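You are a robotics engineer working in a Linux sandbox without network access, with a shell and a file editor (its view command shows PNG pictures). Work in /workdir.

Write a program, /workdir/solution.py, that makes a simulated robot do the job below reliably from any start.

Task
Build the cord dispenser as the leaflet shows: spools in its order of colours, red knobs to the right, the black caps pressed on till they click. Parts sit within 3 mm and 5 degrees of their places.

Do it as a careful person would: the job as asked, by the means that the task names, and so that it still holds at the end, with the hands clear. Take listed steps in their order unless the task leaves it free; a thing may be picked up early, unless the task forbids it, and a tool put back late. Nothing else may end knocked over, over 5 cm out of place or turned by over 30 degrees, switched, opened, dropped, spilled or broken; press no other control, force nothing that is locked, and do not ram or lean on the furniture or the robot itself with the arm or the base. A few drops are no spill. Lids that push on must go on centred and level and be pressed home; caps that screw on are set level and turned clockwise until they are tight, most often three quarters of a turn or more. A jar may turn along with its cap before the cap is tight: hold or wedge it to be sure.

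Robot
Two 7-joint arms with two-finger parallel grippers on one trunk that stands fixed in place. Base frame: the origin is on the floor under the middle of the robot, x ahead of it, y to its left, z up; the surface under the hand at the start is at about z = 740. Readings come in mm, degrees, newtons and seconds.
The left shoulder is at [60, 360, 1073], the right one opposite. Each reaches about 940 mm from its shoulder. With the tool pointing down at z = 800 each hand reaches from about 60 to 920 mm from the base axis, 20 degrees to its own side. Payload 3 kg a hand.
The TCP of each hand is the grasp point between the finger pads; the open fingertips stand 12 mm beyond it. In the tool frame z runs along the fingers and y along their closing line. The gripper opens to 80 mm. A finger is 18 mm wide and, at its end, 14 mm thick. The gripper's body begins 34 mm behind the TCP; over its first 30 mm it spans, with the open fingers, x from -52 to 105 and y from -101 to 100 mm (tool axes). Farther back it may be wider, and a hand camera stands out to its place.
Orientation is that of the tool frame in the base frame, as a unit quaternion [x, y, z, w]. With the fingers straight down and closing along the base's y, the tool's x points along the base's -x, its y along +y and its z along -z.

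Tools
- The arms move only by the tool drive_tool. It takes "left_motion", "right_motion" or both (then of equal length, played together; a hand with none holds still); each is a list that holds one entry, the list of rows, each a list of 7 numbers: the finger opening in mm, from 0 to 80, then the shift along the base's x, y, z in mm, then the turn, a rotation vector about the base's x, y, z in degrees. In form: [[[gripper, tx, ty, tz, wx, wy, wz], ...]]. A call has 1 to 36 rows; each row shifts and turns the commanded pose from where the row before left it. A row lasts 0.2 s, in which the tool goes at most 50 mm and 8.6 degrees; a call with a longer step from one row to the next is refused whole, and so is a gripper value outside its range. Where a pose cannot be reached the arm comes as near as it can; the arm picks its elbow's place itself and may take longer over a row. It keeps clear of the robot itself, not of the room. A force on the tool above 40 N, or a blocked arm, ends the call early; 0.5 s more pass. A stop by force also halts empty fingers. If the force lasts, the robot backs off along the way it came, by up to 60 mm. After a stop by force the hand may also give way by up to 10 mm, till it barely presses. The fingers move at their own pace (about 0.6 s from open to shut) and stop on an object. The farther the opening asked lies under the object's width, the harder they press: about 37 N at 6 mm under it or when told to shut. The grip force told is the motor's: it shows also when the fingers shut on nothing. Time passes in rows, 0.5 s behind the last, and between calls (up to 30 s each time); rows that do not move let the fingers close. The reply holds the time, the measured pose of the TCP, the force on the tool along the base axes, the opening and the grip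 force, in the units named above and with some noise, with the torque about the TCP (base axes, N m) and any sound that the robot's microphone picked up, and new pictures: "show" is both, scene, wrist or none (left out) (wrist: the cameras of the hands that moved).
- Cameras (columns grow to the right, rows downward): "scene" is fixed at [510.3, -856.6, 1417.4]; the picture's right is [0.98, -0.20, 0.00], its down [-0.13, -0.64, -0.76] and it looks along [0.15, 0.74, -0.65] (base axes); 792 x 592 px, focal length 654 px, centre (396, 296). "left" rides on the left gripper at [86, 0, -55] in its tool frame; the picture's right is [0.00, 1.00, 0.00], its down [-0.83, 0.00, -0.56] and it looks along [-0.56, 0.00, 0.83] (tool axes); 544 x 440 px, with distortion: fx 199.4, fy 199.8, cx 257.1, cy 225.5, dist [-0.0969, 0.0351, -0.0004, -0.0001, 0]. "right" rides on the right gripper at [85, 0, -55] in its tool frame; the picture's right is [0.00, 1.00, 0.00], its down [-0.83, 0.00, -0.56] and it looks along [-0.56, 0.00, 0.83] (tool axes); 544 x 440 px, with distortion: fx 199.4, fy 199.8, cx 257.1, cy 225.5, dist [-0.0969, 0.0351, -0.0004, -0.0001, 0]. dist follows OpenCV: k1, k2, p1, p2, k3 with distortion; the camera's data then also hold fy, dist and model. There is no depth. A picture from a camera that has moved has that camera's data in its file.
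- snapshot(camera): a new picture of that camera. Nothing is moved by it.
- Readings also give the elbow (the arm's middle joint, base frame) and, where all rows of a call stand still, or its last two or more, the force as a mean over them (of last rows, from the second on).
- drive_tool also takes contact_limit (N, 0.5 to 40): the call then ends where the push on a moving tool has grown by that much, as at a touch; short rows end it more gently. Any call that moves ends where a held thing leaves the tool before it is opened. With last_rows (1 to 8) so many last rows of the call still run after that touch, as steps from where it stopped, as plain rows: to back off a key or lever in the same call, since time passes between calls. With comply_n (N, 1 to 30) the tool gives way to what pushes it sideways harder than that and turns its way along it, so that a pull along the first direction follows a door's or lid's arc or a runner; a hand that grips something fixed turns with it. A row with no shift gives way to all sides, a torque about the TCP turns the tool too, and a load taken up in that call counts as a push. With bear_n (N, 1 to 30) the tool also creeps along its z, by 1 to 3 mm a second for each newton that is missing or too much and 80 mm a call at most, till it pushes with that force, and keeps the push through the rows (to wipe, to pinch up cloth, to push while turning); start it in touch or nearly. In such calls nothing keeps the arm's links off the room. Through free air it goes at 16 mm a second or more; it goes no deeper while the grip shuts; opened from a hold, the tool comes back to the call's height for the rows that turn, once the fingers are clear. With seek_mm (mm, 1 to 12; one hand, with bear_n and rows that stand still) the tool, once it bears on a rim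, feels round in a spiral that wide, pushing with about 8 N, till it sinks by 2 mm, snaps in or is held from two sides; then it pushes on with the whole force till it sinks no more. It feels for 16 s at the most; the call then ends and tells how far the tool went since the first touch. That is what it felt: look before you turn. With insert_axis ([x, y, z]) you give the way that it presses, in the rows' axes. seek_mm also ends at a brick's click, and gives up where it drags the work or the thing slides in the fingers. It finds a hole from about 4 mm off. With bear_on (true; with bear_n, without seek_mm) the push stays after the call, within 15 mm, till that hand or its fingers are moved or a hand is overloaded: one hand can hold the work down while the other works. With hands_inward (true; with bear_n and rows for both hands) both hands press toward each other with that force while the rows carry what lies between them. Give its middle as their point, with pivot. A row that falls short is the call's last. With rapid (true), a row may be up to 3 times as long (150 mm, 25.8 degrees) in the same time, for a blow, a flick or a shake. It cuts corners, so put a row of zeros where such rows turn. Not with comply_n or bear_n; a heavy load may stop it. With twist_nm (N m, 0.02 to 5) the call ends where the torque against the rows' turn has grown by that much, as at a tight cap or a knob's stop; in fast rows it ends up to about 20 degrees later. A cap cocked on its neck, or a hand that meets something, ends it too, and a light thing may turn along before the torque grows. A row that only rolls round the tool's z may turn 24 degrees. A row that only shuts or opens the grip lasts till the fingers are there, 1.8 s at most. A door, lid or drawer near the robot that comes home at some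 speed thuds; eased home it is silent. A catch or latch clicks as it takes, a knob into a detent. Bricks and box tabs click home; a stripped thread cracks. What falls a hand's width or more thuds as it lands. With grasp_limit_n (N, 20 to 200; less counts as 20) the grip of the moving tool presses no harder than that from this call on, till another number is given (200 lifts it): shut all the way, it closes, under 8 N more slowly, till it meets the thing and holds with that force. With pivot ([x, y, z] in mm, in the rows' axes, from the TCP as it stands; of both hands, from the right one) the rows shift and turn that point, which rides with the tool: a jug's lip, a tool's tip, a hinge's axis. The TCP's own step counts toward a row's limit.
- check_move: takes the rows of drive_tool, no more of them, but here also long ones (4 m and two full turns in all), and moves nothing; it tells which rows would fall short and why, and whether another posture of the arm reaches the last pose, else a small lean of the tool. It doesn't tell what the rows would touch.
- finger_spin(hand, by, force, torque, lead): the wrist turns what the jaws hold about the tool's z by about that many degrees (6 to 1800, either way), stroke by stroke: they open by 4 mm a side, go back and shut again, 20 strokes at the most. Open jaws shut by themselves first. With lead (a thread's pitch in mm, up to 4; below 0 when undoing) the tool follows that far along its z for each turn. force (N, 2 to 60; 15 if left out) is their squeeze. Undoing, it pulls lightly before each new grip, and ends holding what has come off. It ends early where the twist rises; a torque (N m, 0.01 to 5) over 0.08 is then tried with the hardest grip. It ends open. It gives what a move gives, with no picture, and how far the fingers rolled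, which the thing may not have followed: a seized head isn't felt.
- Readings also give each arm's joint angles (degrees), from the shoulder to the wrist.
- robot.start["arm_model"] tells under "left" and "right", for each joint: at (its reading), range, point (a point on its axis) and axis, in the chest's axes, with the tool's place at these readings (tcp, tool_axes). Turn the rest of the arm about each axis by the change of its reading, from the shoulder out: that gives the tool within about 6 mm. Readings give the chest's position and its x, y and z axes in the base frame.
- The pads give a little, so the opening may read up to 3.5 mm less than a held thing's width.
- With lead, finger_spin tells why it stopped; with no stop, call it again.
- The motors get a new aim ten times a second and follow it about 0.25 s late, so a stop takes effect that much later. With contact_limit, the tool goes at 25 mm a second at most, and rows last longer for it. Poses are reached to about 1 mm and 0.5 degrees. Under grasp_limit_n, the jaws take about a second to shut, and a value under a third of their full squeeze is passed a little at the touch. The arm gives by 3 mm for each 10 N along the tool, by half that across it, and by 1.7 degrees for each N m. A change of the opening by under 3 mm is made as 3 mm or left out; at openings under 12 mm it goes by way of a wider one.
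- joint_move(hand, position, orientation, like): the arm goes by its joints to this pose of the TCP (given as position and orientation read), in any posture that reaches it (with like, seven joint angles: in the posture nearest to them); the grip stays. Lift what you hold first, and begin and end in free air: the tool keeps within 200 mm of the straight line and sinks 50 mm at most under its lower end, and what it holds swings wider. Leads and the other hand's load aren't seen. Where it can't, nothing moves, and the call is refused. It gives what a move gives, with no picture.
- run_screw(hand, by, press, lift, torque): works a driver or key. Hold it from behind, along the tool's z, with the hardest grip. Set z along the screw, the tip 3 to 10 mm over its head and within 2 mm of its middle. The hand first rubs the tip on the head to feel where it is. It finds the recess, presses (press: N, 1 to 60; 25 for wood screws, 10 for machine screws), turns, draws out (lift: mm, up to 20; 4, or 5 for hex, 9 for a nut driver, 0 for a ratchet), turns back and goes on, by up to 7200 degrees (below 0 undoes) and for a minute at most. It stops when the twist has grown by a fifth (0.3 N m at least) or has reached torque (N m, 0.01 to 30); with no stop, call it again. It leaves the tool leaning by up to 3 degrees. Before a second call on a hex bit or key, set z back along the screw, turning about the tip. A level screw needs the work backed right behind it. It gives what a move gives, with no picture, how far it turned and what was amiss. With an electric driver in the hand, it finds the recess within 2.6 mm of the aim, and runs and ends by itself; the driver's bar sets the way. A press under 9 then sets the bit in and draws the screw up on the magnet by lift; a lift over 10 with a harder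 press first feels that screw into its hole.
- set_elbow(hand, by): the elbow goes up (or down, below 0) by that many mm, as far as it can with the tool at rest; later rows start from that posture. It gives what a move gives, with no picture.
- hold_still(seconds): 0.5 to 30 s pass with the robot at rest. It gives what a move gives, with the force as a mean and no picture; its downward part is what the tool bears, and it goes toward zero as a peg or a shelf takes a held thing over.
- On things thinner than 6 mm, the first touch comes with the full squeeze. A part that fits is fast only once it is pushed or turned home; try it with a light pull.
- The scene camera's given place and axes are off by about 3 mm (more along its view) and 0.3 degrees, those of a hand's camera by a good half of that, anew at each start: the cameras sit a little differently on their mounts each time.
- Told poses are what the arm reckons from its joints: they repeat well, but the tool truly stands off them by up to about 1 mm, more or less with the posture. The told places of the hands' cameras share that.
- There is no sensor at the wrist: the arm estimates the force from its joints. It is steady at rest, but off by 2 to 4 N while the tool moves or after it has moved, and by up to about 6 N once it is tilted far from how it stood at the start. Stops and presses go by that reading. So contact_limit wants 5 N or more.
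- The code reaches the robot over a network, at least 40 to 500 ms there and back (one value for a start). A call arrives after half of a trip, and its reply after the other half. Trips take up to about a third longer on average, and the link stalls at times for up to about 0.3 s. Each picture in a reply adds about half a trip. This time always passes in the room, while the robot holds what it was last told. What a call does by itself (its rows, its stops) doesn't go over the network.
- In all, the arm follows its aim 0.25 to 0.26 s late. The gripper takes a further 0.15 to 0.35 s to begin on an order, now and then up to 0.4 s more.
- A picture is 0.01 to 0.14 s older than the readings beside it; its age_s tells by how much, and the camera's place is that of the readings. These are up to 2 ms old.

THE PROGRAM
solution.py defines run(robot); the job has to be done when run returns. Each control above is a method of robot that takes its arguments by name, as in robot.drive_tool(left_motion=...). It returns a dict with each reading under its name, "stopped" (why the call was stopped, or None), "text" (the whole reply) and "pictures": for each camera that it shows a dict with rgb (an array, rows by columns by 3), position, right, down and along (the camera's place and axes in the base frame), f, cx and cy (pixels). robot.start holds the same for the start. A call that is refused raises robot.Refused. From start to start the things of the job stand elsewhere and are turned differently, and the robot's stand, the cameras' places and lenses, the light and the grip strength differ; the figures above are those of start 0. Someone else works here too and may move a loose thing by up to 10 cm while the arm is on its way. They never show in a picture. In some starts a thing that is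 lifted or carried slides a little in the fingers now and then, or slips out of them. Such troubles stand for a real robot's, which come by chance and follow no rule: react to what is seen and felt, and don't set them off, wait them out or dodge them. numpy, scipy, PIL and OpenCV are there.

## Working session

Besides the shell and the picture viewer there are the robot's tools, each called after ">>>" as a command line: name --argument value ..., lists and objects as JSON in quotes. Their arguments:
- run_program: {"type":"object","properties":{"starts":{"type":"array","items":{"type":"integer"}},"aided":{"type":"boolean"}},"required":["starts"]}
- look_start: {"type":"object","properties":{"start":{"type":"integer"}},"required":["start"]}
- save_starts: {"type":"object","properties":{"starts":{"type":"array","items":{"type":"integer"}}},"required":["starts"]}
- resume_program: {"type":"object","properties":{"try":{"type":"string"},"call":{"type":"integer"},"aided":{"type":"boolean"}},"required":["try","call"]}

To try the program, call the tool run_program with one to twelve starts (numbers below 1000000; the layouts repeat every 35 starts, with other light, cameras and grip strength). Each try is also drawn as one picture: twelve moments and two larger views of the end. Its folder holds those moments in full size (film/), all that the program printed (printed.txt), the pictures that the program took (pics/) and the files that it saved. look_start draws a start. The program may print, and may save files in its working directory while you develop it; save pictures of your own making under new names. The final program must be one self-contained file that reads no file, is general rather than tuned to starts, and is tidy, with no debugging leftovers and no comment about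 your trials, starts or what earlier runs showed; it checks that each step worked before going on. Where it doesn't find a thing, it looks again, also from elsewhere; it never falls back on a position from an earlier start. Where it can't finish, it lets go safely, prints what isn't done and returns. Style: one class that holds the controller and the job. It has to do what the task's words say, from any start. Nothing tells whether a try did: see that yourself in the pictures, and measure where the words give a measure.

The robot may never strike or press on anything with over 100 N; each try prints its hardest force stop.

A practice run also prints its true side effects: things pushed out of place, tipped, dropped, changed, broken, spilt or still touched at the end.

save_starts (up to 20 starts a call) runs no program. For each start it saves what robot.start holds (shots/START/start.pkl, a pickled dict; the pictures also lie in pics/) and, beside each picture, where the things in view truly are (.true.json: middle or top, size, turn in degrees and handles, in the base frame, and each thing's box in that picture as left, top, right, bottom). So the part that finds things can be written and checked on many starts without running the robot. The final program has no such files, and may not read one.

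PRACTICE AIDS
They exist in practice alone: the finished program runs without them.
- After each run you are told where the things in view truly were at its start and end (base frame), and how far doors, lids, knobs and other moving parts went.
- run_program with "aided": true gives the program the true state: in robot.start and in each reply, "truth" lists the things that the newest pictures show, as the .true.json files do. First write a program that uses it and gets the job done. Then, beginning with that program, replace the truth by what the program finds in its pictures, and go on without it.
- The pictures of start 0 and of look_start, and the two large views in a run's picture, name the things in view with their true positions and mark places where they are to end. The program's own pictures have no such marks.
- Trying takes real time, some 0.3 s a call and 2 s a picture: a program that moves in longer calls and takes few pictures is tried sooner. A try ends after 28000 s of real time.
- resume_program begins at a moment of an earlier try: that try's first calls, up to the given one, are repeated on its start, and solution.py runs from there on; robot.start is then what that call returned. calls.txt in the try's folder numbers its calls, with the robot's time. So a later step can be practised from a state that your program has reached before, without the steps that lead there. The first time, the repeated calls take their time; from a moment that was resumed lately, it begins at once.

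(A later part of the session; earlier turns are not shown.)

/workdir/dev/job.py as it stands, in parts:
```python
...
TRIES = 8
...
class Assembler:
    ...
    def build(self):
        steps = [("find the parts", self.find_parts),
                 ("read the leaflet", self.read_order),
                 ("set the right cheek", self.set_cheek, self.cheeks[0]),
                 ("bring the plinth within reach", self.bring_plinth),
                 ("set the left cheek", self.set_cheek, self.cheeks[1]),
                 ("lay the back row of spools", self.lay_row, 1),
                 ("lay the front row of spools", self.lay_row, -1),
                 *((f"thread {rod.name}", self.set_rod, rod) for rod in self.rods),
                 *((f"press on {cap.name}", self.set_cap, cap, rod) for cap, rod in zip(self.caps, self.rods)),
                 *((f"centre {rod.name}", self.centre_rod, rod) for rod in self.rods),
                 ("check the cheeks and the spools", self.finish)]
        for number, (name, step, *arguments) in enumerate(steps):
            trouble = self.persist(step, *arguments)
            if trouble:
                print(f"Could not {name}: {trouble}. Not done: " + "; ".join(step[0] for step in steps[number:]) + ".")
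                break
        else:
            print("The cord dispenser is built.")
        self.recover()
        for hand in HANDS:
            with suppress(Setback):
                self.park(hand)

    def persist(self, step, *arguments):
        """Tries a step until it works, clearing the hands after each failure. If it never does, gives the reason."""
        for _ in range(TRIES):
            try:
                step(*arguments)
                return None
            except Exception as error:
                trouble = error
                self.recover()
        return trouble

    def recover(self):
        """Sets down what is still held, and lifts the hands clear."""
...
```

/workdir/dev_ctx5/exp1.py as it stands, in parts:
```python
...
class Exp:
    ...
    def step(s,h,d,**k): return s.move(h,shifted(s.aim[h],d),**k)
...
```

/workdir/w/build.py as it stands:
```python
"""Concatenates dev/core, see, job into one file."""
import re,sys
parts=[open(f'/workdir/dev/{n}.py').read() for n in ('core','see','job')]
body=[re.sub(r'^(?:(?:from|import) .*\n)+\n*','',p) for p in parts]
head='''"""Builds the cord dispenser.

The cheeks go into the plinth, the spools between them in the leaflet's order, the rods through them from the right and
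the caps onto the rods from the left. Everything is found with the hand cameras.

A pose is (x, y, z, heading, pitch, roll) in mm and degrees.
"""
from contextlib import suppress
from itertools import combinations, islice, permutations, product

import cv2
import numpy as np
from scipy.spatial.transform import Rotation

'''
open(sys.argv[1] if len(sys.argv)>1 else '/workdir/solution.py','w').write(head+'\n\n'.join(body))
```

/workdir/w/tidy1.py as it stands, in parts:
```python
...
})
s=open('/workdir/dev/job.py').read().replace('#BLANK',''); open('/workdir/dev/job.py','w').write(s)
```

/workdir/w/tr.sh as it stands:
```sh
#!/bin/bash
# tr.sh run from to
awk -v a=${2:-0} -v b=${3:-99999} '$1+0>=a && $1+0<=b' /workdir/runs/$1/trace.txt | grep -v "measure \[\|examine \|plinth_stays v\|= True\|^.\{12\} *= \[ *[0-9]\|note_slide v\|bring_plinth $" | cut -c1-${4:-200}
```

```bash
cd /workdir; bash w/tr.sh 054_start86 160 232 190 | tail -90
```

```text
 162  437.7    =  w 28.1
 163  439.0   = left
 164  440.6  lose 
 164  440.6    left [754.5 210.5 860.6 -89.   -0.1  -0.2] F [1.2, -1.2, -1.1] w 0.0 stopped in row 5 (left hand): the held thing left the tool; the comman 
 164  440.6  SETBACK the orange spool slipped out of the fingers
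 164  440.6 recover 
 166  442.6 see_plinth left
 168  448.2  = [v58 v59] plinth [687.8 -20.6 768.1 -90.5] true-est [ 0.2 -0.4  0.5] red [-45.  -28.   14.5   0. ] yellow [ 45.7 -28.   14.5   0. ] green [-46.6  28.   14.5   0. ] blue [-0.6 
 168  448.2 set_spool orange spool
 168  448.2  fetch orange spool [left right] [[  0.  -28.   14.5   0.    0.    0. ]]
 168  448.2   locate orange spool
 170  455.1    =  [754.2 197.6 765.3  90.6   0.    0. ] true-est [-0.6  0.2  0.7] yaw -180.0 tilt 90
 170  455.1   close_on orange spool plan(left [0.  0.  7.5 0.  0.  0. ] at [754.2 197.6 772.8 -89.4   0.    0. ] cost 1)
 173  462.0    =  w 27.8
 174  463.2   = left
 175  467.9   =  held-gripped [0. 0. 0. 0. 0. 0.] true-est [ 0.7 -0.2  0.3] yaw 179.0 tilt 90
 180  476.3  let_go [659.8 -20.3 782.6 -90.5   0.    0. ] [  0.  -28.   14.5   0.    0.    0. ]
 181  479.2  see_plinth left
 183  484.4   = [v63 v64] plinth [687.7 -20.6 767.9 -90.5] true-est [ 0.3 -0.4  0.5] red [-45.  -28.   14.5   0. ] orange [ -0.1 -28.   14.5   0. ] yellow [ 45.8 -28.   14.5   0. ] green [-4
 183  484.4 set_rod first rod
 183  484.4  see_plinth right
 186  496.0   = [v65 v66] plinth [688.  -21.3 768.2 -90.4] true-est [-0.   0.3  0.4] red [-44.3 -28.   14.5   0. ] orange [  0.4 -28.   14.5   0. ] yellow [ 46.2 -28.   14.5   0. ] green [-4
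 186  496.0  locate first rod
 188  503.1   =  [ 638.  -366.6  766.6   54.2    0.     0. ] true-est [0.1 1.1 0.4] yaw 145.0 tilt 90
 188  503.1  fetch first rod [right] [[ 88.8 -28.   13.9 180.    0.    0. ] [295.8 -28.   13.9 180.    0.    0. ]]
 188  503.1   close_on first rod plan(right [ -7.    0.    3.5 180.  -42.    0. ] at [ 633.9 -372.3  770.1 -125.8  -42.     0. ] cost 51)
 192  516.9    =  w 18.9
 193  518.2   = right
 193  518.2  line_up first rod [295.8 -28.   13.9 180.    0.    0. ]
 194  521.3   back_plinth first rod
 195  525.1    put_finger left [-78.30 -28.00 31.90]
 199  531.9   measure_slide v70  -> [[  -2.4   -0.1   -8.1 -180.1  -46.3    0. ] 0.39]
 200  536.0   measure_slide v71  -> [[  -3.    -0.1   -7.8 -180.1  -43.     0. ] 0.84]
 201  539.3   measure_slide v72  -> [[  -2.6    0.    -8.1 -179.7  -43.6    0. ] 0.56]
 202  542.8   measure_slide v73  -> [[  -2.8   -0.    -7.9 -180.1  -43.3    0. ] 0.67]
 202  542.8   =  held-gripped [-0.2 -0.  -0.6  0.2 -1.9 -0.2] true-est [ 0.7 -0.1  4.2] yaw -168.0 tilt 88
 202  542.8  thread first rod 295.80
 203  546.7     right [ 657.7 -280.8  787.   -90.5  -43.3   -0. ] F [-0.1, 0.9, 0.8] w 18.9 stopped in row 15 (right hand): the force on the tool changed by as mu 
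 205  549.8     right [ 658.6 -279.9  786.9  -90.5  -44.6   -0.1] F [-1.8, 1.1, 0.7] w 18.9 stopped in row 5 (right hand): the force on the tool changed by as muc 
 207  553.1     right [ 658.8 -277.1  786.8  -91.4  -44.5   -0.2] F [-1.4, 2.6, 0.0] w 18.9 stopped in row 6 (right hand): the force on the tool changed by as muc 
 209  556.3     right [ 658.1 -275.4  786.9  -90.9  -43.2   -0.1] F [-0.9, 2.2, 1.3] w 18.9 stopped in row 5 (right hand): the force on the tool changed by as muc 
 211  559.5     right [ 658.3 -273.8  787.1  -89.5  -43.3   -0.2] F [-0.7, 0.8, 0.8] w 18.9 stopped in row 5 (right hand): the force on the tool changed by as muc 
 213  562.6     right [ 658.3 -272.1  786.9  -91.5  -43.7   -0.4] F [-0.8, 1.9, 0.8] w 18.9 stopped in row 5 (right hand): the force on the tool changed by as muc 
 215  565.7     right [ 657.8 -271.   786.9  -90.5  -45.6   -0.4] F [-1.6, 2.3, 0.7] w 18.9 stopped in row 5 (right hand): the force on the tool changed by as muc 
 217  568.9     right [ 659.2 -269.5  787.3  -90.   -44.6    0.1] F [-1.1, 2.1, -0.1] w 18.9 stopped in row 5 (right hand): the force on the tool changed by as muc 
 219  572.1     right [ 657.8 -267.8  786.6  -91.5  -44.    -0.3] F [-0.4, 2.2, 0.2] w 18.9 stopped in row 5 (right hand): the force on the tool changed by as muc 
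 221  575.2     right [ 658.7 -265.6  786.2  -90.5  -47.4   -0.4] F [-0.6, 2.6, 0.2] w 18.9 stopped in row 5 (right hand): the force on the tool changed by as muc 
 223  578.5     right [ 658.  -264.   786.7  -90.5  -47.4   -0.4] F [-2.4, 2.0, -0.3] w 18.9 stopped in row 5 (right hand): the force on the tool changed by as muc 
 224  580.7   SETBACK the rod does not go through
 224  580.7 recover 
 224  580.7  set_down [ 638.  -366.6  766.6   54.2    0.     0. ]
 225  584.2    measure_slide v74  -> [[  -2.6   -0.1   -8.2 -178.7  -43.5    0. ] 0.53]
 225  584.2    =  held-gripped [-0.2 -0.  -0.6  0.2 -1.9 -0.2] true-est [-0.6  1.7  6.9] yaw 167.0 tilt 86
 227  588.3   let_go [ 638.  -366.6  766.6   54.2    0.     0. ]
 230  595.3 set_rod first rod
 230  595.3  see_plinth left
 232  600.8   = [v75 v76] plinth [690.6  -1.3 768.1 -90.6] true-est [-0.6 -0.7 -0.4] red [-45.1 -28.   14.5   0. ] orange [ -0.2 -28.   14.5   0. ] yellow [ 45.1 -28.   14.5   0. ] green [-4
 232  600.8  see_plinth right
```

```bash
cd /workdir; bash w/tr.sh 054_start95 66 82 190 | tail -50; sed -n 1,141p dev/harness.py
```

```text
  66  208.5  see_plinth left
  68  214.4   = [v26 v27] plinth [ 614.  -175.   768.8  -90.2] true-est [-0.   0.   0.2] green [-46.   28.   14.5   0. ]
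  68  214.4 set_spool purple spool
  68  214.4  fetch purple spool [left right] [[45.9 28.  14.5  0.   0.   0. ]]
  68  214.4   locate purple spool
  70  221.9    =  [767.2  59.7 765.3  90.8   0.    0. ] true-est [ 0.3  0.2 -0.3] yaw 0.0 tilt 90
  70  221.9   close_on purple spool plan(right [  3.5   0.    6.1   0.  -30.    0. ] at [767.3  56.2 771.4 -89.2 -30.    0. ] cost 56)
  76  241.7    SETBACK the fingers did not get hold of the purple spool
  76  241.7 recover 
  78  245.1 see_plinth left
  81  257.8  = [v30 v31] plinth [ 614.3 -175.3  768.8  -90.3] true-est [-0.3  0.3  0.3] green [-46.   28.   14.5   0. ]
  81  257.8 set_spool purple spool
  81  257.8  fetch purple spool [left right] [[45.9 28.  14.5  0.   0.   0. ]]
  81  257.8   locate purple spool
"""Dev only: traces the job, logs views and truth, prints a verdict."""
import pickle,traceback,functools,time
import job
from job import *
np.set_printoptions(precision=1,suppress=True,linewidth=250)
NAMES=dict(cherry='red',canary='yellow',iris='purple',fern='green',cobalt='blue',tangerine='orange')
def short(a):
    if isinstance(a,Record):
        if hasattr(a,'name'): return a.name[4:]
        if hasattr(a,'cost'): return f'plan({a.hand} {a.grasp.pose} at {a.pose} cost {a.cost:.0f})'
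        if hasattr(a,'rgb'): return f'v{getattr(a,"n","")}'
        return '..'
    if isinstance(a,(list,tuple)): return '['+' '.join(map(short,a))+']'
    if callable(a): return getattr(a,'__name__','f')
    if isinstance(a,(float,np.floating)): return f'{a:.2f}'
    return str(a)
TRACED='find_parts read_order set_cheek ease_in bring_plinth set_spool set_rod thread centre_rod set_cap slip_on press_home survey see_plinth plinth_stays cheek_stands locate examine facing_bore fetch close_on note_slide set_down let_go lose recover back_plinth put_finger nudge press_down finish cheek_error make_room slide_clear slide_plinth line_up'.split()
import io
KINDS=dict(SPOOL=SPOOL,CAP=CAP,ROD=ROD,CHEEK=CHEEK)
def dumps(o):
    f=io.BytesIO(); p=pickle.Pickler(f); p.persistent_id=lambda x: next((n for n,k in KINDS.items() if k is x),None); p.dump(o); return f.getvalue()
def state(run,call,name=None):
    c,n,b=[e for e in pickle.load(open(f'/workdir/runs/{run}/states.pkl','rb')) if e[0]<=call and name in(None,e[1])][-1]
    u=pickle.Unpickler(io.BytesIO(b)); u.persistent_load=KINDS.get; s=Assembler.__new__(Assembler); s.__dict__.update(u.load()); return s
class Traced(Assembler):
    def __init__(s,robot):
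        s.f=open('trace.txt','w'); s.depth=0; s.log=[]; s.calls=0; s.truth={}; s.events=[]; s.states=[]; s.last=None
        s.note(robot.start)
        for name in ("measure_slide","measure_cheek"):
            setattr(job,name,s.wrapf(name,getattr(job,name)))
        for k in (SPOOL,CAP,ROD): k.measure=s.wrapf('measure',k.measure)
        super().__init__(robot)
    def wrapf(s,name,f):
        def g(*a):
            r=f(*a); s.say(f'{name} {short(a[0])} {short(a[1]) if name=="measure_cheek" else ""} -> {short(r)}'); return r
        return g
    def say(s,t): s.f.write(f'{s.calls:4d} {getattr(s,"reading",{}).get("time_s",0):6.1f} '+' '*s.depth+t+'\n'); s.f.flush()
    def note(s,r):
        for n in set(t['name'] for t in r.get('truth') or []):
            new=[t for t in r['truth'] if t['name']==n]; old=s.truth.get(n,[])
            if len(new)==1 and len(old)==2: new.append(max(old,key=lambda t:np.linalg.norm(np.subtract(t['centre'],new[0]['centre']))))
            s.truth[n]=new
    def true_of(s,part,near):
        n={v:k+' cord spool' for k,v in NAMES.items()}[part.colour] if part.kind is SPOOL else 'rod cap' if part.kind is CAP else 'spool rod' if part.kind is ROD else 'dispenser cheek'
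        c=point_on(near,(85,0,0)) if part.kind is ROD else near[:3]
        if n not in s.truth: return ''
        t=min(s.truth[n],key=lambda t:distance(np.array(t['centre']),c))
        return f'true-est {point_in(pose_at(c,*near[3:]),t["centre"])} yaw {t["yaw"]} tilt {t["tilt"]}'
    def drive(s,rows,**o):
        s.calls+=1
        try: return super().drive(rows,**o)
        finally:
            r=s.reading; s.note(r); heard=[l for l in r['text'].split('\n') if l.startswith('heard')]
            if r['stopped'] or heard or s.loud: s.say('  '+' '.join(f'{h} {s.measured(h)} F {r[h+"_force"]} w {r[h+"_grip_width"]}' for h in rows)+f' {(r["stopped"] or "")[:70]} {heard or ""}')
            for h in rows:
                if len(rows)==1 and 'contact_limit' not in o and distance(s.aim[h],s.measured(h))>2.5 and not any(rows[h][-1][0][1:]) : s.say(f'  OFF {h} aim {s.aim[h]} by {s.measured(h)-s.aim[h]} j {np.round(r[h+"_joint angles"])} '+' '.join(l for l in r['text'].split('\n') if ': [' not in l and 'grip_w' not in l and 'finger_f' not in l and 'time_s' not in l)[:200])
            if s.watch and s.loud:
                q=s.robot.snapshot(camera=s.watch_cam or list(rows)[0]); s.note(q)
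                s.say('     '+' | '.join(f'{t["name"].split()[-1]} {np.round(point_in(s.plinth,t["centre"])).astype(int)} {t["tilt"]} {t.get("foot_top_z")}' for t in q['truth'] if any(t['name'].endswith(w) for w in s.watch) and distance(np.array(t['centre']),s.plinth)<125))
    drops={}; patience=8
    def play(s,hand,rows,feel=None,show=False):
        """drops: part name -> share of its next long carry at which the fingers open."""
        L=s.load
        if L and L.hand==hand and L.part.name in s.drops and not feel and np.linalg.norm((rows[-1][1]-s.aim[hand])[:2])>45:
            moving=[i for i,(r,_) in enumerate(rows) if np.hypot(r[1],r[2])>1]
            k=moving[int(s.drops.pop(L.part.name)*len(moving))]
            if k<30:
                rows=[([L.width+14 if i>=max(k-2,0) else r[0],*r[1:]],p) for i,(r,p) in enumerate(rows[:k+2])]
                s.say(f'DROP {L.part.name} row {k}'); s.load=None; s.drive({hand:rows}); s.load=L
                s.opening[hand]=0; s.lose(); s.drive({hand:s.rows(hand,[],rest=3)})
                raise Setback(f'{L.part.name} was dropped')
        return super().play(hand,rows,feel,show)
    loud=False; watch=(); watch_cam=None
    def span(s,left):
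        r=super().span(left); s.say(f'span {r:.1f} F {s.reading["left_force"]} {s.reading["right_force"]}'); return r
    def view(s,hand):
        v=super().view(hand); r=s.reading; v.n=len(s.log)
        s.log.append(dict(tag=s.last,h=hand,pic=r['pictures'][hand],read={k:x for k,x in r.items() if k!='pictures'},mount=s.mount[hand].copy(),gains=s.gains[hand],call=s.calls,
            plinth=None if s.plinth is None else s.plinth.copy(),load=s.load and dict(name=s.load.part.name,held=s.load.held,gripped=s.load.gripped)))
        return v
    def after(s,name,a):
        if name=='see_plinth' and 'dispenser plinth' in s.truth:
            t=s.truth['dispenser plinth'][0]; return f' plinth {s.plinth[:4]} true-est {np.r_[t["centre"][:2],t["yaw"]]-s.plinth[[0,1,3]]} '+' '.join(f'{p.colour} {p.local[:4]}' for p in s.spools.values() if p.local is not None)
        if name=='locate': return f' {a[0].pose} '+s.true_of(a[0],a[0].pose)
        if name in('note_slide','arrive','line_up') and s.load: return f' held-gripped {relative(s.load.gripped,s.load.held)} '+s.true_of(s.load.part,compose(s.measured(s.load.hand),s.load.held))
        if name=='close_on': return f' w {s.reading[a[1].hand+"_grip_width"]}'
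        return ''
    def verdict(s):
        if not s.truth: return 'no truth'
        for cam in ('scene','left','right'): s.note(s.robot.snapshot(camera=cam))
        t=s.truth['dispenser plinth'][0]; P=pose_at((*t['centre'][:2],768),t['yaw']); out=[]; worst=0; far=0
        def err(t,c,tilt):
            e=point_in(P,t['centre'])-c; return np.linalg.norm(e),e,max(abs(t['tilt']-tilt),abs(wrap(t['yaw']-P[3],90)))
        for n,c,tilt in [('dispenser cheek',(x,0,13.7),0) for x in (73.5,-73.5)]+[(k+' cord spool',(45.7*i,y,14.3),90) for k,i,y in [('fern',-1,28),('cobalt',0,28),('iris',1,28),('cherry',-1,-28),('tangerine',0,-28),('canary',1,-28)]]+[(n,(x,y,13.8),90) for n,x in (('spool rod',3.8),('rod cap',-89.2)) for y in (28,-28)]:
            d,e,a=min((err(t,c,tilt) for t in s.truth[n]),key=lambda r:r[0]); s.say(f'{n} {e} {a}'); worst=max(worst,d)
            if d>30: far+=1
            elif d>2.4 or a>3: out.append(f'{n} {e} {a:.0f}')
        return f'worst {worst:.1f} far {far} '+'; '.join(out)
class Abort(BaseException): pass
def trace(name):
    f=getattr(Assembler,name)
    def g(s,*a,**k):
        if name=='see_plinth' and s.plinth_seen_by==a[0] and not k: return None
        if name in('fetch','bring_plinth','recover','close_on'): s.states.append((s.calls,name,dumps({k:v for k,v in s.__dict__.items() if k not in('robot','f','log','states','reading') and not callable(v)})))
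        s.say(name+' '+' '.join(map(short,a))); s.depth+=1; last,s.last=s.last,name
        try:
            r=f(s,*a,**k); x=s.after(name,a)
            if x or r is not None: s.say('= '+('' if r is None else short(r))+x)
            return r
        except Setback as e:
            if not hasattr(e,'told'): e.told=1; s.say(f'SETBACK {e}'); s.events.append(f'{s.calls}:{str(e)[:45]}')
            if len(s.events)>s.patience: raise Abort('too many setbacks')
            raise
        except Exception as e:
            if not hasattr(e,'told'): e.told=1; s.say('SETBACK BUG '+traceback.format_exc()); s.events.append(f'{s.calls}:BUG'); print('BUG',repr(e))
            raise
        finally: s.depth-=1; s.last=last
    setattr(Traced,name,g)
for n in TRACED: trace(n)
def run(robot,cls=Traced):
    s=cls(robot)
    try: s.build()
    except (Exception,Abort): s.say(traceback.format_exc()); print('CRASH',traceback.format_exc()[-200:])
    try: v=s.verdict()
    except Exception as e: v=repr(e)
    s.say(f'VERDICT {v} | {s.events}'); print(v[:200],len(s.events))
    pickle.dump(s.log,open('data.pkl','wb')); pickle.dump(s.states,open('states.pkl','wb'))
def resume(robot,run,call,script,name=None,watch=()):
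    """script(s) is run from the state saved at that call; watch: true things to print after each call."""
    old=state(run,call,name); assert old.calls==call,old.calls
    s=Traced.__new__(Traced); s.__dict__.update(old.__dict__)
    s.robot,s.reading,s.f,s.log,s.states,s.depth,s.events=robot,robot.start,open('trace.txt','w'),[],[],0,[]
    job.measure_slide=s.wrapf('measure_slide',job.measure_slide)
    for k in (SPOOL,CAP,ROD): k.measure=s.wrapf('measure',k.measure)
    s.watch=watch
    try: script(s)
    except (Exception,Abort): s.say(traceback.format_exc()); print('CRASH',traceback.format_exc()[-200:])
    try: v=s.verdict()
    except Exception as e: v=repr(e)
    s.say(f'VERDICT {v} | {s.events}'); print(v[:300],s.events[:6])
    pickle.dump(s.log,open('data.pkl','wb')); pickle.dump(s.states,open('states.pkl','wb'))
```

```bash
cd /workdir/w; cp ../solution.py fallback3.py; cp -r ../dev dev_bak_055; python3 - <<'EOF'
p='/workdir/dev/job.py'; s=open(p).read()
old1='''        for number, (name, step, *arguments) in enumerate(steps):
            trouble = self.persist(step, *arguments)
            if trouble:
                print(f"Could not {name}: {trouble}. Not done: " + "; ".join(step[0] for step in steps[number:]) + ".")
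                break
'''
new1='''        for number, step in enumerate(steps):
            if not self.persist(*step):
                print("Not done: " + "; ".join(name for name, *_ in steps[number:]) + ".")
                break
'''
old2='''    def persist(self, step, *arguments):
        """Tries a step until it works, clearing the hands after each failure. If it never does, gives the reason."""
        for _ in range(TRIES):
            try:
                step(*arguments)
                return None
            except Exception as error:
                trouble = error
                self.recover()
        return trouble
'''
new2='''    def persist(self, name, step, *arguments):
        """Tries a step until it works, clearing the hands after each failure. Tells whether it worked in the end."""
        for _ in range(TRIES):
            try:
                step(*arguments)
                return True
            except Exception as trouble:
                print(f"Setback while trying to {name}: {trouble}.")
                self.recover()
        return False
'''
assert s.count(old1)==1 and s.count(old2)==1 and s.count('persist(')==2
open(p,'w').write(s.replace(old1,new1).replace(old2,new2))
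EOF
python3 build.py; python3 lint.py ../solution.py; awk 'length>120' ../solution.py | wc -l; diff fallback3.py ../solution.py; cd ..; python3 -c "import solution"; rm -rf __pycache__; grep -n "open(\|import \|truth\|pickle" solution.py | grep -v "def \|open_and" | head
```

```text
fields set()
undefined set()
0
1059,1062c1059,1061
<         for number, (name, step, *arguments) in enumerate(steps):
<             trouble = self.persist(step, *arguments)
<             if trouble:
<                 print(f"Could not {name}: {trouble}. Not done: " + "; ".join(step[0] for step in steps[number:]) + ".")
---
>         for number, step in enumerate(steps):
>             if not self.persist(*step):
>                 print("Not done: " + "; ".join(name for name, *_ in steps[number:]) + ".")
1071,1072c1070,1071
<     def persist(self, step, *arguments):
<         """Tries a step until it works, clearing the hands after each failure. If it never does, gives the reason."""
---
>     def persist(self, name, step, *arguments):
>         """Tries a step until it works, clearing the hands after each failure. Tells whether it worked in the end."""
1076,1078c1075,1077
<                 return None
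<             except Exception as error:
<                 trouble = error
---
>                 return True
>             except Exception as trouble:
>                 print(f"Setback while trying to {name}: {trouble}.")
1080c1079
<         return trouble
---
>         return False
8:from contextlib import suppress
9:from itertools import combinations, islice, permutations, product
11:import cv2
12:import numpy as np
13:from scipy.spatial.transform import Rotation
```

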